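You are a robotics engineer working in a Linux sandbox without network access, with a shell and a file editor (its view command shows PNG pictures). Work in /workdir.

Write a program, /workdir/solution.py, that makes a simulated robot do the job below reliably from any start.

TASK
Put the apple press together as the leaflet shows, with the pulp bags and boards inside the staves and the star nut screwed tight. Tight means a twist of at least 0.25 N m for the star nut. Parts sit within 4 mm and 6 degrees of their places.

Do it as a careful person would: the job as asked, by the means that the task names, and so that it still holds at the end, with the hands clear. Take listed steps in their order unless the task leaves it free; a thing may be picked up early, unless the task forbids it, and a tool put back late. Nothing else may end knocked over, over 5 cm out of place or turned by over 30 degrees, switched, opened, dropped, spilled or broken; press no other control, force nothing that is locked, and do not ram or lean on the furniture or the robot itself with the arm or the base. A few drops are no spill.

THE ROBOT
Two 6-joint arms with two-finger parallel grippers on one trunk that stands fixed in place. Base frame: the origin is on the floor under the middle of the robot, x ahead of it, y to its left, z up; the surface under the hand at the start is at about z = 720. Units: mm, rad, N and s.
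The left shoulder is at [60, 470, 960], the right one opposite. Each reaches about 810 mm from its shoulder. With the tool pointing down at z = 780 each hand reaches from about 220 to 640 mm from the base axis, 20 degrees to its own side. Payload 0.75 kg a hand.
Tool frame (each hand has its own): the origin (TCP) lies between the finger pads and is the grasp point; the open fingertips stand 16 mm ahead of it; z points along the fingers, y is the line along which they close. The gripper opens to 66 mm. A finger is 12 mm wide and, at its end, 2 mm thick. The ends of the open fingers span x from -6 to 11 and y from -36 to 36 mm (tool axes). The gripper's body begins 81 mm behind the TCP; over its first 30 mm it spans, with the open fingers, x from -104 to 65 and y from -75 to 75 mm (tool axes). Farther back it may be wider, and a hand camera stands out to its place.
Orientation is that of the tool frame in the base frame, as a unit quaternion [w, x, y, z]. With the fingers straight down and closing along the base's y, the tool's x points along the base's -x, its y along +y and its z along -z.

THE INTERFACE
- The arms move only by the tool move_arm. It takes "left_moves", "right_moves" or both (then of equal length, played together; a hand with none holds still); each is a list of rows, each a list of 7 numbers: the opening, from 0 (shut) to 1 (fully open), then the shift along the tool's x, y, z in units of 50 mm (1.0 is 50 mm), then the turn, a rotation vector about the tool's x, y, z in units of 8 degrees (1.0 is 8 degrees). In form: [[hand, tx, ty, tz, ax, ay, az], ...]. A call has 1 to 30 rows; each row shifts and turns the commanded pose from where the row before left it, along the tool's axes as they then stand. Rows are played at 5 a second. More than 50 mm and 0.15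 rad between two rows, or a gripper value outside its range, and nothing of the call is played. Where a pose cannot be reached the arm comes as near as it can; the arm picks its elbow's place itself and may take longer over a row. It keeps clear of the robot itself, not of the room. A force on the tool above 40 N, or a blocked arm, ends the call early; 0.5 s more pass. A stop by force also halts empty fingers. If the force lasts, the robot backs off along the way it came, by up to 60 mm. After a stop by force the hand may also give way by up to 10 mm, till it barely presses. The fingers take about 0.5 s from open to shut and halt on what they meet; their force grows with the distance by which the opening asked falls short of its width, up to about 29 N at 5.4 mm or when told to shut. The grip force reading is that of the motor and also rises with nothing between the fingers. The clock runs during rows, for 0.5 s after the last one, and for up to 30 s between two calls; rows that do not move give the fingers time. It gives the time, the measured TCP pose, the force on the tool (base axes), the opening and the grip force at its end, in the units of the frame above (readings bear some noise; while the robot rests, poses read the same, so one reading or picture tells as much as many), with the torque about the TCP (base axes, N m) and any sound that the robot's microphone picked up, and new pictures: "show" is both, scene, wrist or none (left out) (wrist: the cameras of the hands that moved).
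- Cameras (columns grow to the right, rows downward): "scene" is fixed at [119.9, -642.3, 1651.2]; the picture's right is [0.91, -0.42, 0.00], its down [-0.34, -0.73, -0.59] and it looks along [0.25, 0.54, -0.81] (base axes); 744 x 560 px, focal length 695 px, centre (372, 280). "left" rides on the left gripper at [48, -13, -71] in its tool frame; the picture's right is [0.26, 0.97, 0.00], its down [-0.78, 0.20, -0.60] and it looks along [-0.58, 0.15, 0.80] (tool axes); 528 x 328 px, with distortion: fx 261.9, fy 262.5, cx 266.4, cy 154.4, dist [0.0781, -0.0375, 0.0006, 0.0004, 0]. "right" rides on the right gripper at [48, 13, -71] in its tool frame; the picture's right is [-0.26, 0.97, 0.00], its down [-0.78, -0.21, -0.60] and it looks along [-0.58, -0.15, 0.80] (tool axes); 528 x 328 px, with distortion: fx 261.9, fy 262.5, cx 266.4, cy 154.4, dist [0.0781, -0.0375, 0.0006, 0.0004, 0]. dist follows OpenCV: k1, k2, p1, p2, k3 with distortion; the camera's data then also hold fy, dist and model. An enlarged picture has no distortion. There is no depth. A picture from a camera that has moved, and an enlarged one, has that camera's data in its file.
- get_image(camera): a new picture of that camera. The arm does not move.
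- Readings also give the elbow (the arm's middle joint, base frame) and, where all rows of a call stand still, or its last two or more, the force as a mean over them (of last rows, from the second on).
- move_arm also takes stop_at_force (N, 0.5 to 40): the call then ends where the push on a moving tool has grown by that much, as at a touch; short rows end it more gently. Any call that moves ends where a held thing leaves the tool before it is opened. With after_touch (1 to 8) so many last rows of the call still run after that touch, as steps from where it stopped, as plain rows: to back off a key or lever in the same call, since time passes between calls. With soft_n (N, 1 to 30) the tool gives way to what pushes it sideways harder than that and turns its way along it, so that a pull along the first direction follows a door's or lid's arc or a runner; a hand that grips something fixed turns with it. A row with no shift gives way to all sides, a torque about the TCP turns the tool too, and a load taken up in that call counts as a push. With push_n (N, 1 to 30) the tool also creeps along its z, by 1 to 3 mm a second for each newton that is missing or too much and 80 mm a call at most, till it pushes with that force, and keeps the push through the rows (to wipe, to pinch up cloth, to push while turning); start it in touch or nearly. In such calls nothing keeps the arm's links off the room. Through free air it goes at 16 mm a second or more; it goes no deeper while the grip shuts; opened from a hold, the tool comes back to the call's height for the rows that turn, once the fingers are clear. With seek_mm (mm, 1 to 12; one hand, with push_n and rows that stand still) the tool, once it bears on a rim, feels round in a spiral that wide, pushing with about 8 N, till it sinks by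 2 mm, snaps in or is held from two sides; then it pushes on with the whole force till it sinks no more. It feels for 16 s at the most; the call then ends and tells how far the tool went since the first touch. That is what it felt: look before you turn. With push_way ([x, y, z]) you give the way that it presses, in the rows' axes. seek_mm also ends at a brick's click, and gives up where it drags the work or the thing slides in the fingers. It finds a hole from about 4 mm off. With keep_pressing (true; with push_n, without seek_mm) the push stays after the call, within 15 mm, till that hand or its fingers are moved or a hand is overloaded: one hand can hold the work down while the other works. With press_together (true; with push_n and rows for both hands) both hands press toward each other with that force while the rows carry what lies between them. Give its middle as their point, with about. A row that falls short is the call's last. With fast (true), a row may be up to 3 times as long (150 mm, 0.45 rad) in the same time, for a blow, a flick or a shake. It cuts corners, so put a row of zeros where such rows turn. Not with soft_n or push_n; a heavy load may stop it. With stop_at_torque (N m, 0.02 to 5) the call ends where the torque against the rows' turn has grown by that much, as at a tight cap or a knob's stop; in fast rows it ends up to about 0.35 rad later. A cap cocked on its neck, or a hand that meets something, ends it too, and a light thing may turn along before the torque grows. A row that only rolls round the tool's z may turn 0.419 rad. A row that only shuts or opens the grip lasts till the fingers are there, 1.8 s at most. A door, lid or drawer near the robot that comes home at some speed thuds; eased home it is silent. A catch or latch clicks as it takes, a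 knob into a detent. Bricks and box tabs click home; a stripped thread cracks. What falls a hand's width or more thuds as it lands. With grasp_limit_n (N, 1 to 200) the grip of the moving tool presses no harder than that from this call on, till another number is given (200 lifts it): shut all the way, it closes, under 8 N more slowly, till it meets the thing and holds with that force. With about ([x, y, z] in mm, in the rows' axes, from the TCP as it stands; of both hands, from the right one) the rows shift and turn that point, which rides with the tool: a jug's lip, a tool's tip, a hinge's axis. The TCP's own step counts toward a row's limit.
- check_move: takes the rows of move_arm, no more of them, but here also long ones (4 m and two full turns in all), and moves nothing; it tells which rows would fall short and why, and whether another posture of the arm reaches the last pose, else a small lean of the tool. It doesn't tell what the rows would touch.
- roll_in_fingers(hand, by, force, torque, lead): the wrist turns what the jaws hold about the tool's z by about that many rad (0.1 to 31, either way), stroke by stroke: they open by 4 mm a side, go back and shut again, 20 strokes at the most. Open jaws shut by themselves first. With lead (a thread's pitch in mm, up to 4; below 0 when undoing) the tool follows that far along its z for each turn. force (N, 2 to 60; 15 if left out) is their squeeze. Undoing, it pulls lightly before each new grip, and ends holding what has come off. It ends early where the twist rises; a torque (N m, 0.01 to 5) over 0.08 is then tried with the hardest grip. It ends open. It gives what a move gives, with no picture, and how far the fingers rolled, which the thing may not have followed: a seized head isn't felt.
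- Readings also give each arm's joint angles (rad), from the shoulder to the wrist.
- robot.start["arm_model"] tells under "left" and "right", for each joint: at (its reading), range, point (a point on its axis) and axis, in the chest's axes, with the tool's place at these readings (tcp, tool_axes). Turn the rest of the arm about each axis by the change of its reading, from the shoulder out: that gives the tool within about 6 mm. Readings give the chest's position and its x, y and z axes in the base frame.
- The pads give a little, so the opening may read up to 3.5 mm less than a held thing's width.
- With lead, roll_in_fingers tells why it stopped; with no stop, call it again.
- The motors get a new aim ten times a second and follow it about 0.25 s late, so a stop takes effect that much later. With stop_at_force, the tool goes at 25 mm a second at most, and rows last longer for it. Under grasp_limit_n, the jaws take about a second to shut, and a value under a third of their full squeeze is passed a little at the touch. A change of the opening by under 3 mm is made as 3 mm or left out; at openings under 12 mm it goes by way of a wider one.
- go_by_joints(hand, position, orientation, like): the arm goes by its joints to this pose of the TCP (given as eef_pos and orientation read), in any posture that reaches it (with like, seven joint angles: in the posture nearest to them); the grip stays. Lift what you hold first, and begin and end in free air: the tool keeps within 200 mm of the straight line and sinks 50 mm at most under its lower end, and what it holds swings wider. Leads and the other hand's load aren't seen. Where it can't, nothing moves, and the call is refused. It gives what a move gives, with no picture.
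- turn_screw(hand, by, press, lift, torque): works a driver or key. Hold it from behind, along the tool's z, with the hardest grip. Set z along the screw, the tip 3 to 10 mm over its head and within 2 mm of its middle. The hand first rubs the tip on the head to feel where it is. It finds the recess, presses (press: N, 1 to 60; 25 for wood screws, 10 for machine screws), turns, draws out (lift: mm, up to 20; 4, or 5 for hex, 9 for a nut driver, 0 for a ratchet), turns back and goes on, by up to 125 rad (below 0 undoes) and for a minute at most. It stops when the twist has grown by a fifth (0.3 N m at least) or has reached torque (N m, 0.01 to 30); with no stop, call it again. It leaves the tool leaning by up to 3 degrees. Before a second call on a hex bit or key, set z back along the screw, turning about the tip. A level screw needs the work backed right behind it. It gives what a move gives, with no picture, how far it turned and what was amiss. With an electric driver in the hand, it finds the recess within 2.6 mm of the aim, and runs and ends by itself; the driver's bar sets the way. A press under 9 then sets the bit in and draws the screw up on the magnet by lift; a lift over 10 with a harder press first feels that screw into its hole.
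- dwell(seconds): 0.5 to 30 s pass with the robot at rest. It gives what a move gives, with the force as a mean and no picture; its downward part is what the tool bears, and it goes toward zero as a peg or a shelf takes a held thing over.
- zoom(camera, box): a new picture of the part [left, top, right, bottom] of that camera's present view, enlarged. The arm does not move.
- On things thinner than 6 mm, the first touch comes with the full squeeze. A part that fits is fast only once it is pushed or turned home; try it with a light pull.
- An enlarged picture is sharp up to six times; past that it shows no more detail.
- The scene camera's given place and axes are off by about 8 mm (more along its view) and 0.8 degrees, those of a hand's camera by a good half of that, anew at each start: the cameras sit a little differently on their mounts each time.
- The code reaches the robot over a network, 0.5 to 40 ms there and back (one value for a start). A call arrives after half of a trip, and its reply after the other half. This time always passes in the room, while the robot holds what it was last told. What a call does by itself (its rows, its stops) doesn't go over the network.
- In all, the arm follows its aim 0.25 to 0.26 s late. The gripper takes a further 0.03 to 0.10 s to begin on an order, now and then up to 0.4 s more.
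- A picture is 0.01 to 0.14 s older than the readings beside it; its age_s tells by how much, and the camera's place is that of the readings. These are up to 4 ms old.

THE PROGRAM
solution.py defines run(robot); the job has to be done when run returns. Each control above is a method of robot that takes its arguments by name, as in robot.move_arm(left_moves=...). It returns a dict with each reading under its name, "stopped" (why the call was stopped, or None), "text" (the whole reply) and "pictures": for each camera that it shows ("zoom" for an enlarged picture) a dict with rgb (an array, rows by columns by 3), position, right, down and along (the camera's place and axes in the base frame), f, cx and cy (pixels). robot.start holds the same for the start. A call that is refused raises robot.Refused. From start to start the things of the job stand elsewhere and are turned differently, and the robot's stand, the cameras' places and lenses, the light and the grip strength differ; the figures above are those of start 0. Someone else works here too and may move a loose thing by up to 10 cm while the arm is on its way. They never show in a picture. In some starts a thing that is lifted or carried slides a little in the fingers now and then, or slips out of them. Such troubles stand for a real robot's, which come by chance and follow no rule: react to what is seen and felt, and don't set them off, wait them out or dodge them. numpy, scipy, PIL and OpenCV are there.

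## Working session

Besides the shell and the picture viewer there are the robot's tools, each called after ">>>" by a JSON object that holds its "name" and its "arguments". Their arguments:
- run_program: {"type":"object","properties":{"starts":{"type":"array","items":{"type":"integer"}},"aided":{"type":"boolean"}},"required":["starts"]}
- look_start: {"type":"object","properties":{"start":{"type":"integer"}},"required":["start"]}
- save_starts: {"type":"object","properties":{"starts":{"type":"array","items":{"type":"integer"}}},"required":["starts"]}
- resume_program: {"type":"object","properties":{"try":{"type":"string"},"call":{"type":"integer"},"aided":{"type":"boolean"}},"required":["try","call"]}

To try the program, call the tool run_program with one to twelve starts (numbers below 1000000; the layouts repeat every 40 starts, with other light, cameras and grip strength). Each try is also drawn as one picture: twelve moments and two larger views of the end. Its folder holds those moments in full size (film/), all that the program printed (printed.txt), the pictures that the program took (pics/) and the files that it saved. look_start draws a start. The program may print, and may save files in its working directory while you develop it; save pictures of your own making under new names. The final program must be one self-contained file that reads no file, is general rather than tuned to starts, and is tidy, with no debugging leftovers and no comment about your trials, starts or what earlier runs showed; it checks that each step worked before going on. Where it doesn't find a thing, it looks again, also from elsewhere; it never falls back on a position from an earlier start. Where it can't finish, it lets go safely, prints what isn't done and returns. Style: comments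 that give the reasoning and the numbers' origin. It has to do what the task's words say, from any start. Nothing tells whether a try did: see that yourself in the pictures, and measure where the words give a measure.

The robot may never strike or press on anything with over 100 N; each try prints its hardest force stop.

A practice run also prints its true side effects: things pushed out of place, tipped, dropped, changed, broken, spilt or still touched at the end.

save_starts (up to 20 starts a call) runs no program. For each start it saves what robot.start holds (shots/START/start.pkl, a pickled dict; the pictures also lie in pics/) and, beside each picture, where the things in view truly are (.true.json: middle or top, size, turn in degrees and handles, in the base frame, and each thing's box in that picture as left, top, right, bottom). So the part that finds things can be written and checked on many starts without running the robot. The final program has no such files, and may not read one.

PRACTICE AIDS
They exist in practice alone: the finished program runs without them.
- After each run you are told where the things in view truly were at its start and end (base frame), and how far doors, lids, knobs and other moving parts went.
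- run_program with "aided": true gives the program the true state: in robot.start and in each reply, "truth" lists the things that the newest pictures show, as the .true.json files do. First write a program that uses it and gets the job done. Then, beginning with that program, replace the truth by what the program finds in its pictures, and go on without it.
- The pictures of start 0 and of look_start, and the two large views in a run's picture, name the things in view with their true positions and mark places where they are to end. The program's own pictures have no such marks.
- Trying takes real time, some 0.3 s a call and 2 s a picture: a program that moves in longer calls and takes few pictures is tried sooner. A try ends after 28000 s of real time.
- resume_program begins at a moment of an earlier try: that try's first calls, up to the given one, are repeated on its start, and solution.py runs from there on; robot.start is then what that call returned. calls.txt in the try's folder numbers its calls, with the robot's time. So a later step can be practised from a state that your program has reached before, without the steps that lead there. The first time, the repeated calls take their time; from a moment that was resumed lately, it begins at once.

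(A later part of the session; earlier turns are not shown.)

```bash
cd /workdir && cat src/p80_shoves.py
```

```text
# ------------------------------------------------------------------ shoves
# What no pinch can get hold of is first moved with the fingertips.  A toppled bag is wider than the fingers open,
# so it is steered to the work board and tipped up over that board's edge.  A flat thing that lies too far out
# is dragged nearer.

TIP = np.array([3.0, 0.0, 16.0])    # midway between the fingers' ends, in the tool's axes
PUSHES = list(product((30, 70, 120), (130, -130, 320, -320, 1e5)))      # lengths and radii


def pointing(tilt, roll=0.0):
    """The tool with its fingertips at the origin, leaning from straight down towards x.  Angles in degrees."""
    return turn(Y, rad(180 - tilt)) @ turn(Z, rad(roll)) @ shift(*-TIP)


def bend(length, radius):
    """The pose reached by going so far along x while turning left with this radius."""
    return shift(y=radius) @ turn(Z, length / radius) @ shift(y=-radius)


def toppled(thing):
    return thing.kind is BAG and 45 < lean(thing.T) < 135


def footing(thing, axis):
    """A frame on the table under a thing's middle, x along one of the thing's axes, and how it would lie on that."""
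    place = shift(*thing.middle[:2], TABLE) @ turn(Z, math.atan2(thing.T[1, axis], thing.T[0, axis]))
    return place, thing.kind.resting(inv(place) @ thing.T)


class Shove:
    """Tool poses that should leave a thing at `end`: in free air, just short of it, a row apart, and in free air."""

    def __init__(self, cell, thing, tools, opening, end):
        self.thing, self.opening, self.end, self.cost = thing, opening, end, np.inf
        ways = np.array([tools, tools @ shift(*TIP) @ turn(Z, math.pi) @ shift(*-TIP)])     # the hand either way round
        options = [(strain(q, tools).max(), arm, tools, q) for arm in cell.arms
                   for tools, q in zip(ways, arm.joints_for(ways)) if np.abs(np.diff(q, axis=0)).max() < 0.5]
        for cost, arm, tools, q in sorted((o for o in options if o[0] < np.inf), key=lambda o: o[0]):
            obstacles = cell.obstacles(None, but=[thing])
            solids = (arm.solids(posture, opening) for posture in [*q[1:-2:4], *q[[-2, -1, 0]]])
            if all(Placed(s[:2]).gap(obstacles, 2) >= 2 and Placed(s[2:]).gap(obstacles, 8) >= 8 for s in solids):
                self.cost, self.arm, self.tools = cost, arm, tools
                break

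    def __bool__(self):
        return bool(self.cost < np.inf)


class Shoves(Hands):
    """Planning and making shoves."""

    def open_lane(self, thing, poses):
        """Whether a thing can slide on through these poses, off a work board perhaps, but never against one."""
        corners, others = thing.kind.solids[0].corners, self.neighbours(thing)
        was_over, room = self.on_board(apply(poses[0], corners), 4).any(), Placed(thing.solids(poses[0])).gap(others, 6)
        for T in poses[1:]:
            over = self.on_board(apply(T, corners), -3).any()
            if over > was_over or not self.uncluttered(apply(T, corners)) or Placed(thing.solids(T)).gap(others, 6) < room:
                return False
            was_over = over
        return True

    # A toppled bag.  It lies as `rest` on the frame `place`, and is pushed along that frame's x.

    def tipping(self, bag, place, rest, edge):
        """Push the bag's far end till its foot meets an edge, and on in an arc about that edge till it stands."""
        x, y, _ = (inv(edge) @ place)[:3, 3]
        pivot = edge @ shift(0, y, BOARD_TOP - TABLE)
        end = pivot @ turn(Y, math.pi / 2) @ inv(pivot) @ edge @ shift(-42.5, y) @ rest
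        if not (-120 < x < -40 and abs(y) < 110 and abs(heading(inv(edge) @ place)) < rad(20)
                and self.open_lane(bag, [place @ rest, edge @ shift(-47, y) @ rest])
                and Placed(bag.solids(end)).gap(self.neighbours(bag), 20) >= 20):
            return None
        # The tips start 24 mm up its end face, 6 mm short of it.  These radii keep them on it with 5 to 15 N.
        start = pose(apply(place, (-53, 0, 24)), edge[:3, :3]) @ pointing(30)
        arc = [pivot @ pose(rot(Y * rad(a)) @ X * -np.interp(a, (10, 45, 80), (80, 78, 84)))
               @ pointing(np.interp(a, (14, 60), (30, 20))) for a in np.linspace(10, 97, 13)]
        straight = [nudged(start, difference(arc[0], start) * s) for s in np.arange(0, 1, 7 / apart(arc[0], start)[0])]
        tools = np.array([start @ shift(z=-55)] + straight + arc + [shift(z=40) @ arc[-1]])
        # Where something is in a finger's way, the tips keep closer together and off the middle.
        for opening, aside in ((20, 0), (14, 0), (14, 6), (14, -6), (14, 11), (14, -11)):
            shove = Shove(self, bag, pose(aside * edge[:3, 1]) @ tools, opening, end)
            if shove:
                shove.cost += abs(aside) / 6 + max(abs(y) - 75, 0) / 10     # near a corner it stands less firmly
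                return shove
        return None

    def steering(self, bag, place, rest, length, radius):
        """Push the bag with the fingertips well apart, so that it follows them round a bend."""
        places = [place @ bend(s, radius) for s in range(-10, length + 1, 5)]
        level = self.level_under(BAG, places[-1], rest)
        if not (level and self.open_lane(bag, [p @ rest for p in places[2::4] + places[-1:]])):
            return None
        # Its end is flat and high.  Its side is met low down, or it would roll; there it either slopes or overhangs.
        low = 12 + (BOARD_TOP - TABLE) * self.on_board(place[None, :3, 3])[0]
        x, z, tilt = (47, 25, 30) if abs(rest[0, 2]) > 0.7 else (50, low, 15) if rest[2, 1] > 0 else (36, low, 50)
        tools = np.array(places + [places[-3]]) @ shift(-x, 0, z) @ pointing(tilt)
        tools = np.array([tools[0] @ shift(z=-55), *tools, tools[-1] @ shift(z=-55)])
        return Shove(self, bag, tools, 44, shift(z=level - TABLE) @ places[-1] @ rest)

    def righting(self, bag):
        """The first shove on the best way to stand a bag up: some pushes, as in parking, and then the tip."""
        quarters = [turn(Z, rad(90 * k)) for k in range(4)]
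        edges = [footing(*self.all_of(MAT), 0)[0] @ quarter @ shift(-135) for quarter in quarters]

        place, rest = footing(bag, 2)
        goals = [edge @ shift(-75, y) for edge in edges for y in range(-90, 91, 30)
                 if self.tipping(bag, edge @ shift(-75, y), rest, edge)]
        goals = np.reshape(goals, (-1, 4, 4))

        def remoteness(T):
            far = np.linalg.norm(goals[:, :2, 3] - apply(T, BAG.mesh.middle)[:2], axis=1)
            return np.min(np.maximum(far - 25, 0) / 35 + 2.5 * np.abs(goals[:, :3, 1] @ T[:3, 2]), initial=20)

        # The most promising way is followed up first, and a push is worked out only when its turn has come.
        queue, been, best = [(0, 0, place, rest, None, None)], set(), (np.inf, None)
        while queue and queue[0][0] < best[0] and len(been) < 300:
            _, cost, place, rest, push, first = queue.pop(0)
            there = place @ bend(*push) if push else place
            key = (*np.round(there[:2, 3] / 20), *np.round((there @ rest)[:2, 2] * 4))
            shove = push and key not in been and self.steering(bag, place, rest, *push)
            if push and not shove:
                continue
            been.add(key)
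            cost, first = cost + (shove.cost / 2 if push else 0), first or shove
            for place, rest in [(there @ quarter, inv(quarter) @ rest) for quarter in quarters]:
                lengthwise = abs(rest[0, 2]) > 0.7
                for tip in filter(None, (self.tipping(bag, place, rest, edge) for edge in edges if lengthwise)):
                    best = min(best, (cost + tip.cost, first or tip), key=lambda b: b[0])
                for push in PUSHES:
                    further = cost + (1 if lengthwise else 1.4) + push[0] / 200
                    queue.append((further + remoteness(place @ bend(*push) @ rest), further, place, rest, push, first))
            queue.sort(key=lambda entry: entry[0])
        return best[1]

    # A flat thing out of reach.

    def holds_on(self, thing, arm):
        """Tool poses and openings with which one pad's edge bears on a thing's top and the other finger hangs free.

        The fingers are slippery but for their pads, which face each other.  So the hand leans, and is rolled so that
        one finger is the lower by most of the thing's height.
        """
        points, body = apply(thing.T, thing.kind.mesh.points), Placed(thing.solids())
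        rim, drop = points[points[:, 2] > points[:, 2].max() - 2.5], min(np.ptp(points[:, 2]) - 5, 12)
        away = thing.middle - shoulder(arm.sign)
        for point in rim[::len(rim) // 16 + 1]:
            point = point + 9 * unit((thing.middle - point) * [1, 1, 0])
            for tilt, aside, roll in product((28, 36, 44, 52), (0, 20, -20), (90, 65, 115)):
                opening = drop / (math.sin(rad(tilt)) * math.sin(rad(roll)))
                T = (pose(point) @ turn(Z, math.atan2(away[1], away[0]) + rad(aside)) @ pointing(tilt, roll)
                     @ shift(y=-opening / 2))
                if opening > 12 and Placed(hand_solids(T, opening)[1:2]).gap(body, 4) >= 4:
                    yield T, opening

    def dragging(self, thing):
        """The drag that best brings a flat thing towards where it can be taken."""
        arm, (place, rest), drags = self.nearest_arm(thing.middle), footing(thing, 0), []
        home = unit((shoulder(arm.sign) - thing.middle) * [1, 1, 0])
        for degrees, length in product(range(-90, 91, 30), (40, 70, 100)):
            way = [pose(rot(Z * rad(degrees)) @ home * s) for s in range(0, length + 1, 5)]
            if self.level_under(thing.kind, way[-1] @ place, rest) and self.open_lane(thing, way[::2] @ thing.T):
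                taking = self.taking(Berth(self, thing, way[-1] @ thing.T, LIFT, 8.5))
                drags.append((min(taking, 3 * DETOUR) + abs(degrees) / 60 - way[-1][:3, 3] @ home / 100, way))
        holds = list(self.holds_on(thing, arm))
        for _, way in sorted(drags, key=lambda d: d[0])[:4]:
            path = np.array([shift(z=30), shift(z=8), *way, shift(z=40) @ way[-1]])
            best = min((Shove(self, thing, path @ T, opening, way[-1] @ thing.T) for T, opening in holds),
                       key=lambda shove: shove.cost, default=None)
            if best:
                best.tools[2:-1] = shift(z=-8) @ best.tools[2:-1]       # the soft arm then presses with about 6 N
                return best
        return None

    def coaxing(self, things):
        """A shove for one of these things, if none of them can be taken well as it lies."""
        if any(not toppled(thing) and self.taking(self.source(thing)) < 3 * DETOUR for thing in things):
            return None
        for thing in things:
            flat = thing.kind in (BOARD, BLOCK, WASHER) and not 15 < lean(thing.T) < 165
            shove = self.righting(thing) if toppled(thing) else flat and self.dragging(thing)
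            if shove:
                return shove
        return None

    def make(self, shove):
        """Returns False if the thing is no longer where the plan took it to be."""
        arm, tools = shove.arm, shove.tools
        self.go(self.other(arm), HOME)
        if not self.hover(arm, tools[0], shove.opening, shove.thing, (3, 4)):
            return False
        arm.glide(tools[1], speed=0.3)
        self.bring(arm, tools[1], tools[3], TIP, 1.5, 3)
        arm.glide(tools[2], speed=0.15, gain=0)
        arm.follow(list(arm.joints_for(tools[3:-1])), gain=0)
        arm.glide(tools[-1], speed=0.15, gain=0)
        shove.thing.put(shove.end, spread(4, 4))
        return True
```

```bash
cd /workdir && cat src/p10_geometry.py src/p15_bodies.py src/p20_kinematics.py src/p30_shapes.py src/p40_belief.py
```

```text
import copy
import math
from functools import cached_property
from itertools import product
import numpy as np
import cv2
from scipy import ndimage
from scipy.optimize import linear_sum_assignment
from scipy.spatial import ConvexHull
from scipy.spatial.transform import Rotation

# ---------------------------------------------------------------- geometry
# A pose is a 4 x 4 matrix, in mm.  Angles are in rad unless a name says deg.

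X, Y, Z = np.eye(3)
rad = math.radians


def unit(v):
    return np.asarray(v, float) / np.linalg.norm(v)


def rot(v):
    """Rotation matrix of a rotation vector."""
    x, y, z = (float(c) for c in v)
    a = math.sqrt(x * x + y * y + z * z)
    if a < 1e-12:
        return np.eye(3)
    k = np.array([[0, -z, y], [z, 0, -x], [-y, x, 0]]) / a
    return np.eye(3) + math.sin(a) * k + (1 - math.cos(a)) * k @ k


def rotvec(R):
    return Rotation.from_matrix(R[:3, :3]).as_rotvec()


def pose(p=(0, 0, 0), R=None):
    T = np.eye(4)
    T[:3, 3] = p
    if R is not None:
        T[:3, :3] = R
    return T


def shift(x=0.0, y=0.0, z=0.0):
    return pose((x, y, z))


def turn(axis, angle):
    return pose(R=rot(axis * angle))


def inv(T):
    return pose(-T[:3, :3].T @ T[:3, 3], T[:3, :3].T)


def apply(T, points):
    return np.asarray(points, float) @ T[:3, :3].T + T[:3, 3]


def nudged(T, d):
    """T shifted by d[:3] and turned by d[3:] about its own origin, in the outer axes."""
    return pose(T[:3, 3] + d[:3], rot(d[3:]) @ T[:3, :3])


def difference(A, B):
    """The six numbers that nudge B onto A."""
    return np.r_[A[:3, 3] - B[:3, 3], rotvec(A[:3, :3] @ B[:3, :3].T)]


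def apart(A, B):
    """Distance (mm) and angle (degrees) between two poses."""
    d = difference(A, B)
    return np.linalg.norm(d[:3]), math.degrees(np.linalg.norm(d[3:]))


def heading(T):
    return math.atan2(T[1, 0], T[0, 0])


def lean(T):
    """Degrees between a pose's z axis and the vertical."""
    return math.degrees(math.acos(np.clip(T[2, 2], -1, 1)))


def wrap(angle, period=2 * math.pi):
    return (angle + period / 2) % period - period / 2


def skew(v):
    return np.array([[0, -v[2], v[1]], [v[2], 0, -v[0]], [-v[1], v[0], 0]])


def adjoint(T):
    """Takes a small motion (shift, turn) in a pose's own axes to the same motion about the outer origin."""
    R = T[:3, :3]
    return np.block([[R, skew(T[:3, 3]) @ R], [np.zeros((3, 3)), R]])


def moved(T, d):
    """T after the small motion d (shift, turn) in its own axes."""
    return T @ pose(d[:3], rot(d[3:6]))


# ------------------------------------------------------------------ bodies

def loft(rings, closed=False):
    """Four-cornered faces between successive rings of points (each counterclockwise, bottom up)."""
    a = np.array(rings, float)
    if not closed:
        first, last = (np.broadcast_to(r.mean(0), r.shape)[None] for r in (a[0], a[-1]))
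        a = np.concatenate([first, a, last])
    else:
        a = np.concatenate([a, a[:1]])
    b = np.roll(a, -1, 1)
    return np.stack([a[:-1], b[:-1], b[1:], a[1:]], 2).reshape(-1, 4, 3)


def ring(outline, z):
    outline = np.asarray(outline, float)
    return np.c_[outline, np.full(len(outline), z)]


def circle(r, n=32):
    a = np.arange(n) * 2 * math.pi / n
    return r * np.c_[np.cos(a), np.sin(a)]


def oblong(x0, x1, y0, y1):
    return np.array([[x1, y0], [x1, y1], [x0, y1], [x0, y0]], float)


def rectangle(dx, dy):
    return oblong(-dx / 2, dx / 2, -dy / 2, dy / 2)


def lathe(profile, n=32, closed=False):
    return loft([ring(circle(r, n), z) for r, z in profile], closed)


def prism(outline, z0, z1):
    return loft([ring(outline, z0), ring(outline, z1)])


def box(x0, x1, y0, y1, z0, z1):
    return prism(oblong(x0, x1, y0, y1), z0, z1)


def face_normals(quads):
    """Unit normals of the faces that have an area, and which those are."""
    normals = np.cross(quads[:, 2] - quads[:, 0], quads[:, 3] - quads[:, 1])
    size = np.linalg.norm(normals, axis=1)
    return normals[size > 1e-6] / size[size > 1e-6, None], size > 1e-6


class Mesh:
    """What a camera sees of a rigid thing: its faces, and points along its edges with the two faces at each.

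    Its sharp edges are in truth rounded off with the radius `rounding`.  Those inside its outline are often
    faint, so they count only for the share `relief`.
    """

    def __init__(self, *solids, spacing=3.0, rounding=0.0, relief=0.6):
        quads, self.relief = np.concatenate(solids), relief
        self.normals, real = face_normals(quads)
        self.quads = quads[real]
        owner = np.concatenate([np.full(len(s), k) for k, s in enumerate(solids)])[real]
        self.corners = np.unique(self.quads.reshape(-1, 3), axis=0)
        self.middle = (self.corners.min(0) + self.corners.max(0)) / 2
        self.radius = np.linalg.norm(self.corners - self.middle, axis=1).max()
        waiting, samples = {}, []
        for face, quad in enumerate(np.round(self.quads, 4) + 0.0):
            for a, b in zip(quad, np.roll(quad, -1, 0)):
                other = waiting.pop((owner[face], b.tobytes(), a.tobytes()), None)
                length = np.linalg.norm(b - a)
                if other is None:
                    waiting[owner[face], a.tobytes(), b.tobytes()] = face
                elif length > 0.3 and self.normals[face] @ self.normals[other] < 0.9999:
                    n = max(1, round(length / spacing))
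                    samples += [[*(a + (b - a) * (k + 0.5) / n), *((b - a) / length), length / n,
                                 *self.normals[face], *self.normals[other]] for k in range(n)]
        s = np.array(samples)
        self.points, self.tangents, self.lengths = s[:, :3], s[:, 3:6], s[:, 6]
        self.side_a, self.side_b = s[:, 7:10], s[:, 10:]
        # Faces that meet at under 32 degrees stand for a smooth surface: they show only as an outline.
        self.sharp = (self.side_a * self.side_b).sum(1) < 0.85
        both = self.side_a + self.side_b
        self.outward = both / (np.linalg.norm(both, axis=1, keepdims=True) + 1e-9)
        self.rounding = rounding * self.sharp[:, None]
        self.cores = self.points - self.rounding * both / np.maximum((both ** 2).sum(1, keepdims=True) / 2, 0.5)

    def edges_from(self, eye):
        """Indices of the edge points that face an eye, and whether each lies on the outline."""
        a, b = (((eye - self.points) * side).sum(1) > 0 for side in (self.side_a, self.side_b))
        shown = np.flatnonzero((a != b) | (self.sharp & a))
        return shown, (a != b)[shown]

    def rounded(self, index, outer, eye):
        """Where those edge points seem to be: an outline runs where the view grazes the rounding."""
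        grazing = np.cross(self.tangents[index], self.points[index] - eye)
        grazing *= (np.sign((grazing * self.outward[index]).sum(1)) / (np.linalg.norm(grazing, axis=1) + 1e-9))[:, None]
        return self.cores[index] + self.rounding[index] * np.where(outer[:, None], grazing, self.outward[index])


def hidden(points, bodies):
    """Which points (seen from the origin) lie behind a face of one of the (body, pose) pairs."""
    out = np.zeros(len(points), bool)
    rays = points.astype(np.float32)
    lengths = np.linalg.norm(points, axis=1)
    for body, T in bodies:
        middle = apply(T, body.middle)
        along = np.clip(points @ middle / lengths, 0, lengths)
        near = np.flatnonzero((middle @ middle - 2 * along * (points @ middle) / lengths + along ** 2
                               < body.radius ** 2) & ~out)
        if len(near):
            quads, normals = apply(T, body.quads), body.normals @ T[:3, :3].T
            level = (normals * quads[:, 0]).sum(1)
            quads, normals, level = (a[level < 0] for a in (quads, normals, level))
            sides = np.cross(np.roll(quads, -1, 1), quads).astype(np.float32)
            hit = normals.astype(np.float32) @ rays[near].T < (level - 0.15)[:, None]
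            for k in range(4):
                hit &= sides[:, k] @ rays[near].T >= 0
            out[near] = hit.any(0)
    return out


def directions(vectors, most):
    """Up to `most` distinct directions among the vectors, the longest first."""
    kept = []
    for v in sorted(vectors, key=lambda v: -v @ v):
        if v @ v > 1e-6 and len(kept) < most and all(abs(unit(v) @ k) < 0.999 for k in kept):
            kept.append(unit(v))
    return np.array(kept)


class Solid(Mesh):
    """A convex piece of a thing or of the robot, for working out clearances."""

    def __init__(self, quads):
        super().__init__(quads, spacing=1000.0)
        self.axes = directions(self.normals, 30)
        self.edges = directions(self.tangents * self.lengths[:, None], 7)


class Placed:
    """Solids at their poses, with upright boxes round them to pass over the distant ones quickly."""

    def __init__(self, pairs):
        self.pairs = pairs
        self.corners = [apply(T, s.corners) for s, T in pairs]
        self.low = np.array([c.min(0) for c in self.corners]).reshape(-1, 3)
        self.high = np.array([c.max(0) for c in self.corners]).reshape(-1, 3)

    def gap(self, other, enough):
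        """The least distance to another set (below 0: overlap), or `enough` if it is more than that."""
        boxes = np.maximum(self.low[:, None] - other.high, other.low - self.high[:, None]).max(2)
        for i, j in zip(*np.nonzero(boxes < enough)):
            (a, A), (b, B) = self.pairs[i], other.pairs[j]
            # Two convex solids are parted along a face's normal or across two edges, if at all.
            u, v = a.edges @ A[:3, :3].T, b.edges @ B[:3, :3].T
            across = (u[:, None, [1, 2, 0]] * v[:, [2, 0, 1]] - u[:, None, [2, 0, 1]] * v[:, [1, 2, 0]]).reshape(-1, 3)
            across /= np.sqrt((across ** 2).sum(1, keepdims=True)) + 1e-9
            axes = np.concatenate([a.axes @ A[:3, :3].T, b.axes @ B[:3, :3].T, across]).T
            p, q = self.corners[i] @ axes, other.corners[j] @ axes
            parted = np.maximum(p.min(0) - q.max(0), q.min(0) - p.max(0))[(axes ** 2).sum(0) > 0.9].max()
            enough = min(enough, max(parted, boxes[i, j]))
        return enough


# -------------------------------------------------------------- kinematics
# Link lengths and ranges are those of robot.start["arm_model"], turned back to zero angles.
# Joints: waist, shoulder, elbow, forearm roll, wrist pitch, tool roll.  The left arm's three
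# roll axes point the other way; `sign` is -1 for it and +1 for the right arm.

LINKS = np.array([[0, 0, 0], [0, 0, 0], [59.55, 0, 300], [0, 0, 200], [0, 0, 100], [0, 0, 104.7]])
TCP_BEYOND_ROLL = 95.0
WRIST_TO_TCP = 199.7
Q_LOW = np.array([-1.9, -1.2, 0.42, -2.6, 0.22, -2.93])     # inside the ranges, and off the stretched
Q_HIGH = np.array([1.9, 1.17, 2.9, 2.6, 2.1, 2.93])         # elbow and the straight wrist
# (link, kg, centre of mass): typical of this class of arm; only the proportions matter.
MASSES = [(1, 0.79, (21, 0, 226)), (2, 0.32, (0, 0, 106)), (3, 0.41, (0, 0, 51)),
          (4, 0.12, (-10, 0, 47)), (5, 0.84, (-17, 0, 5))]


def shoulder(sign):
    return np.array([60.0, -470.0 * sign, 960.0])


def link_frames(sign, q):
    """Poses of the six links and, last, of the tool, for angles of shape (..., 6)."""
    q = np.asarray(q, float)
    T = pose(shoulder(sign))
    frames = []
    for j in range(6):
        a, b, angle = (0, 1, sign * q[..., j]) if j in (0, 3, 5) else (2, 0, q[..., j])
        step = np.tile(pose(LINKS[j]), q.shape[:-1] + (1, 1))
        step[..., a, a] = step[..., b, b] = np.cos(angle)
        step[..., b, a] = np.sin(angle)
        step[..., a, b] = -np.sin(angle)
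        T = T @ step
        frames.append(T)
    return frames + [T @ shift(z=TCP_BEYOND_ROLL)]


def forward(sign, q):
    return link_frames(sign, q)[-1]


def joint_twists(sign, q):
    """6 x 6: the tool's twist about the base origin (shift, turn) for a unit turn of each joint."""
    frames = link_frames(sign, q)
    axes = [sign * F[:3, 2] if j in (0, 3, 5) else F[:3, 1] for j, F in enumerate(frames[:6])]
    return np.array([np.r_[skew(F[:3, 3]) @ a, a] for F, a in zip(frames, axes)]).T


def weight_torques(sign, q):
    """Torque (N m) of the arm's own weight about each joint."""
    frames, twists = link_frames(sign, q), joint_twists(sign, q)
    torques = np.zeros(6)
    for link, kg, centre in MASSES:
        x, y, _ = apply(frames[link], centre)
        torques[:link + 1] -= 9.81e-3 * kg * (twists[2] + y * twists[3] - x * twists[4])[:link + 1]
    return torques


def inverse(sign, T):
    """Joint angles (elbow up, wrist bent down) for tool poses of shape (..., 4, 4)."""
    w = T[..., :3, 3] - WRIST_TO_TCP * T[..., :3, 2] - shoulder(sign)
    upper, crank = math.hypot(59.55, 300), math.atan2(59.55, 300)
    bend = np.arccos(np.clip(((w ** 2).sum(-1) - upper ** 2 - 300 ** 2) / (600 * upper), -1, 1))
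    q = np.zeros(w.shape[:-1] + (6,))
    q[..., 0] = sign * np.arctan2(w[..., 1], w[..., 0])
    q[..., 1] = (np.arctan2(np.hypot(w[..., 0], w[..., 1]), w[..., 2]) - crank
                 - np.arctan2(300 * np.sin(bend), upper + 300 * np.cos(bend)))
    q[..., 2] = bend + crank
    M = np.swapaxes(link_frames(sign, q)[2][..., :3, :3], -1, -2) @ T[..., :3, :3]
    q[..., 3] = sign * np.arctan2(M[..., 1, 2], M[..., 0, 2])
    q[..., 4] = np.arccos(np.clip(M[..., 2, 2], -1, 1))
    q[..., 5] = sign * np.arctan2(M[..., 2, 1], -M[..., 2, 0])
    return q


# ------------------------------------------------------------------ shapes
# Sizes are those of the parts themselves, measured in calibrated close-up pictures.  A part's origin
# is the middle of its underside as it stands in the finished press (the pan's: on the table).

TABLE = 720.0           # table top, from the robot's description
BOARD_TOP = 729.0       # the parts are laid out on and beside two 9 mm work boards
FLOOR = 30.0            # the pan's floor, over the table
POCKET_RADIUS = 61.0    # twelve pockets, every 30 degrees from the rib
POCKET_TOP = 48.5
SPINDLE_TOP = 180.0
STAVE_LENGTH = 120.0
PITCH = 2.0             # of the spindle's thread


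class Kind:
    """A sort of thing: its look (mesh, colour), the convex solids that it fills, and the ways it can lie.

    Each of `rests` is (turn about x, turn about z before that, turn after which it looks the same), in degrees.
    The mesh is true to about `vague` mm, which no number of edges in a picture can make up for.
    """

    def __init__(self, name, colour, rests, faces, solids=None, vague=0.3, **look):
        self.name, self.colour, self.vague = name, colour, vague
        self.mesh = Mesh(*faces, **look)
        self.solids = [Solid(s) for s in (faces if solids is None else solids)]
        self.rests = [(self.resting(turn(X, rad(over)) @ turn(Z, rad(round_z))), rad(period))
                      for over, round_z, period in rests]

    def resting(self, T):
        """The pose T, shifted so that the thing stands on the origin."""
        x, y, _ = apply(T, self.mesh.middle)
        return shift(-x, -y, -apply(T, self.mesh.corners)[:, 2].min()) @ T


def half_round(r, flat, n):
    a = np.linspace(math.asin(flat / r), math.pi - math.asin(flat / r), n)
    return r * np.c_[np.cos(a), np.sin(a)]


def bored_disc(r, height):
    return lathe([(r, 0), (r, height), (8.7, height), (6.7, height - 2), (6.7, 0)], 32, closed=True)


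def fence(inner, outer, z0, z1):
    return loft([ring(outer, z0), ring(outer, z1), ring(inner, z1), ring(inner, z0)], closed=True)


def pan_kind():
    """Its rib lies along x and its spout points along -y; what is drawn of it looks the same every 30 degrees."""
    pocket = fence(rectangle(10.5, 22.5), rectangle(17.5, 29.6), FLOOR, POCKET_TOP)
    faces = [lathe([(87, 24), (91.2, 45.8), (90.7, 45.8), (84.5, FLOOR)], 48),
             lathe([(6, FLOOR), (6, SPINDLE_TOP - 1), (5, SPINDLE_TOP)], 16)]
    faces += [apply(turn(Z, rad(30 * k)) @ shift(POCKET_RADIUS), pocket) for k in range(12)]
    solids = [lathe([(94, 0), (94, POCKET_TOP)], 16), lathe([(6.2, FLOOR), (6.2, SPINDLE_TOP)], 12),
              box(-8, 8, -116, -90, 0, 37)]
    return Kind("pan", "red", [(0, 0, 30)], faces, solids, vague=0.15)


LUGS = [box(x - 3.5, x + 3.5, -12.5, 12.5, 20, 45) for x in (66, -66)]


def hoop_kind():
    """A skirt that goes round the staves, a rim that lies on them, and two lugs on its x axis."""
    band = lathe([(72.5, 0), (72.5, 20), (55, 20), (55, 17), (69, 17), (69, 0)], 48, closed=True)
    sectors = [apply(turn(Z, rad(30 * k)), prism([[73, -19.5], [73, 19.5], [54, 14.5], [54, -14.5]], 0, 20))
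               for k in range(12)]
    return Kind("hoop", "red", [(0, 0, 180)], [band] + LUGS, sectors + LUGS, vague=0.4)


def nut_kind():
    a = np.arange(36) * rad(10)
    star = ((24.5 + 3.7 * np.cos(6 * a)) * np.array([np.cos(a), np.sin(a)])).T
    hub = lathe([(14, 0), (14, 14)], 16)
    return Kind("nut", "black", [(0, 0, 60), (180, 0, 60), (90, 0, 360), (53, 0, 360)],
                [prism(star, 14, 28), hub], [prism(star[::6], 14, 28), hub], vague=0.6, spacing=2.0, relief=0.15)


PAN, HOOP, NUT = pan_kind(), hoop_kind(), nut_kind()
STAVE = Kind("stave", "oak", [(90, 90, 180), (90, 0, 180)], [box(-5, 5, -11, 11, 0, STAVE_LENGTH)],
             vague=0.2, spacing=2.5, rounding=1.5)
BAG = Kind("bag", "cream", [(0, 0, 360), (90, 0, 180), (90, 180, 180), (90, 162, 360)],
           [prism(half_round(50, 9, 21), 0, 85)], [prism(half_round(50, 9, 11), 0, 85)], vague=0.6, rounding=4.0)
BOARD = Kind("board", "oak", [(0, 0, 360)], [prism(half_round(52, 8, 21), 0, 16)],
             [prism(half_round(52, 8, 11), 0, 16)], rounding=1.2)
BLOCK = Kind("block", "walnut", [(0, 0, 1), (90, 0, 180)], [bored_disc(28, 28.5)], [prism(circle(28, 16), 0, 28.5)])
WASHER = Kind("washer", "grey", [(0, 0, 1)], [bored_disc(21, 12)], [prism(circle(21, 16), 0, 12)])

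# The staves wait in two rows of six sockets.
SOCKETS = [shift(x, y) for x in (-31, 31) for y in range(-110, 111, 44)]
RACK = Kind("rack", "oak", [(0, 0, 180)], [apply(T, STAVE.mesh.quads) for T in SOCKETS], spacing=5.0, rounding=1.5)
TRAY = Kind("rack's board", "beech", [], [apply(T, fence(rectangle(13, 26), rectangle(19, 32), 0, 10)) for T in SOCKETS],
            [box(-60, 250, -135, 135, TABLE - BOARD_TOP, 0), box(-41, -21, -127, 127, 0, 11),
             box(21, 41, -127, 127, 0, 11)], spacing=6.0)
MAT = Kind("work board", "beech", [(0, 0, 90)], [prism(rectangle(270, 270), 0, BOARD_TOP - TABLE)], spacing=6.0)
# An A3 card that leans back by 30 degrees on a foot.
LEAFLET = Kind("leaflet", "white", [(0, 0, 360)],
               [loft([ring(oblong(x - 2, x + 2, -211, 211), z) for x, z in ((0, 0), (147, 257))])],
               [loft([ring(oblong(-4, 195, -214, 214), 0), ring(oblong(143, 153, -214, 214), 260)])], spacing=10.0)


def finger(side):
    sections = [(-75, -21, 21, 6, 27), (-43, -27, 27, 5, 27), (16, -2, 8, 0, 1.5)]     # z, x from, to, y from, to
    return Solid(loft([ring(oblong(x0, x1, *sorted((side * y0, side * y1))), z) for z, x0, x1, y0, y1 in sections]))


FULL_OPENING = 66.0
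FINGERS = [finger(1), finger(-1)]
# In the tool's axes: the fingers' rail, the gripper's body, and the housings on either side of it.
PALM = [Solid(b) for b in (box(-20, 20, -75, 75, -100, -73), box(-40, 30, -38, 38, -175, -90),
                           box(-118, -30, -24, 24, -140, -92))]
CAMERA_HOUSING = Solid(box(20, 63, -27, 27, -100, -72))
# In the axes of the links: turret, upper arm, the two halves of the forearm, wrist.
LIMBS = [Solid(b) for b in (box(-50, 50, -62, 62, -127, 35), box(-30, 75, -52, 52, 0, 325),
                            box(-30, 30, -50, 50, -20, 200), box(-30, 30, -38, 38, 0, 115),
                            box(-25, 25, -36, 36, -20, 50))]


def hand_solids(T, opening):
    fingers = [(f, T @ shift(y=side * opening / 2)) for f, side in zip(FINGERS, (1, -1))]
    return fingers + [(s, T) for s in PALM + [CAMERA_HOUSING]]


def arm_solids(frames, opening):
    return hand_solids(frames[-1], opening) + list(zip(LIMBS[1:], frames[1:]))


# ------------------------------------------------------------------ belief
# The arms and cameras are some millimetres and degrees from where they read, anew at each start, while a
# stave has under a millimetre of play in its pocket.  So one Kalman filter holds the errors of both arms,
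# all three cameras and every thing, and each picture of anything known corrects them all.

class Belief:
    """Covariance of all errors.  Each owner keeps its own values and takes corrections by correct()."""

    def __init__(self):
        self.P = np.zeros((0, 0))
        self.owners = []

    def join(self, owner, spread):
        n = len(self.P)
        self.P = np.pad(self.P, (0, len(spread)))
        self.owners.append(owner)
        block = slice(n, n + len(spread))
        self.restart(block, np.diag(np.square(spread)))
        return block

    def restart(self, block, covariance):
        self.P[block, :] = self.P[:, block] = 0
        self.P[block, block] = covariance

    def fade(self, block, keep, spread):
        """Keep so much of what is known of these errors; the rest is drawn anew."""
        self.P[block, :] *= keep[:, None]
        self.P[:, block] *= keep
        self.P[block, block] += np.diag(np.square(spread) * (1 - keep ** 2))

    def learn(self, A, noise, H, b):
        """Take in evidence (information H, gradient b) on the quantities A @ errors + noise."""
        PA = self.P @ A.T
        gain = PA @ np.linalg.inv(np.eye(len(b)) + H @ (A @ PA + noise))
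        self.P -= gain @ H @ PA.T
        self.P = (self.P + self.P.T) / 2
        correction = gain @ b
        for owner in self.owners:
            owner.correct(correction[owner.block])


def spread(mm, deg):
    """Six standard deviations, from one or three each for shift and turn."""
    return np.r_[np.broadcast_to(mm, 3), np.radians(np.broadcast_to(deg, 3))]


class Thing:
    """A thing in the room.  If a hand or the pan carries it, `local` is its pose in that one's axes."""

    def __init__(self, belief, kind, T, doubt):
        self.belief, self.kind, self.local, self.carrier = belief, kind, T, None
        self.block = belief.join(self, doubt)
        self.seat = None

    @property
    def T(self):
        return self.local if self.carrier is None else self.carrier.T @ self.local

    @property
    def middle(self):
        return apply(self.T, self.kind.mesh.middle)

    @property
    def holder(self):
        """The arm that holds it, if any."""
        return None if isinstance(self.carrier, Thing) else self.carrier

    def correct(self, d):
        self.local = moved(self.local, d)

    def put(self, T, doubt, carrier=None):
        """Believe it anew at T, give or take `doubt`."""
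        self.carrier = carrier
        self.local = T if carrier is None else inv(carrier.T) @ T
        self.belief.restart(self.block, 0)
        self.loosen(doubt)

    def relabel(self, S):
        """Move its axes by S, as between two poses in which it looks the same."""
        A, P = adjoint(inv(S)), self.belief.P
        self.local = self.local @ S
        P[self.block] = A @ P[self.block]
        P[:, self.block] = P[:, self.block] @ A.T

    def loosen(self, doubt, about=None):
        """Allow that it has moved by `doubt` in the frame `about`, or else in the base axes about its middle."""
        A = adjoint(inv(self.T) @ (pose(self.middle) if about is None else about)) * doubt
        self.belief.P[self.block, self.block] += A @ A.T

    def twist(self):
        """How its motion about the base origin depends on the errors."""
        A = np.zeros((6, len(self.belief.P))) if self.carrier is None else self.carrier.twist()
        A[:, self.block] = adjoint(self.T)
        return A

    def solids(self, T=None):
        T = self.T if T is None else T
        return [(s, T) for s in self.kind.solids]


def camera_pose(picture):
    u, _, v = np.linalg.svd(np.array([picture["right"], picture["down"], picture["along"]], float).T)
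    return pose(picture["position"], u @ v)


class Camera:
    """The scene camera, or that of an arm (then `mount` is its pose in the tool's axes)."""

    def __init__(self, belief, name, picture, arm=None):
        self.belief, self.name, self.arm = belief, name, arm
        self.mount = camera_pose(picture) if arm is None else inv(arm.tool) @ camera_pose(picture)
        self.f, self.centre = picture["f"], np.array([picture["cx"], picture["cy"]], float)
        self.size = np.array(picture["rgb"].shape[1::-1])
        self.scale, self.cast = 0.0, None
        # The mounts' errors as the robot's description gives them, and a little on the focal length.
        self.doubt = np.r_[spread((8, 8, 14), 0.9) if arm is None else spread((3.5, 3.5, 7), 0.4), 0.003]
        self.block = belief.join(self, self.doubt)

    @property
    def T(self):
        return self.mount if self.arm is None else self.arm.tool @ self.mount

    def correct(self, d):
        self.mount = moved(self.mount, d)
        self.scale += d[6]

    def twist(self):
        A = np.zeros((6, len(self.belief.P))) if self.arm is None else self.arm.twist()
        A[:, self.block.start:self.block.stop - 1] = adjoint(self.T)
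        return A
```

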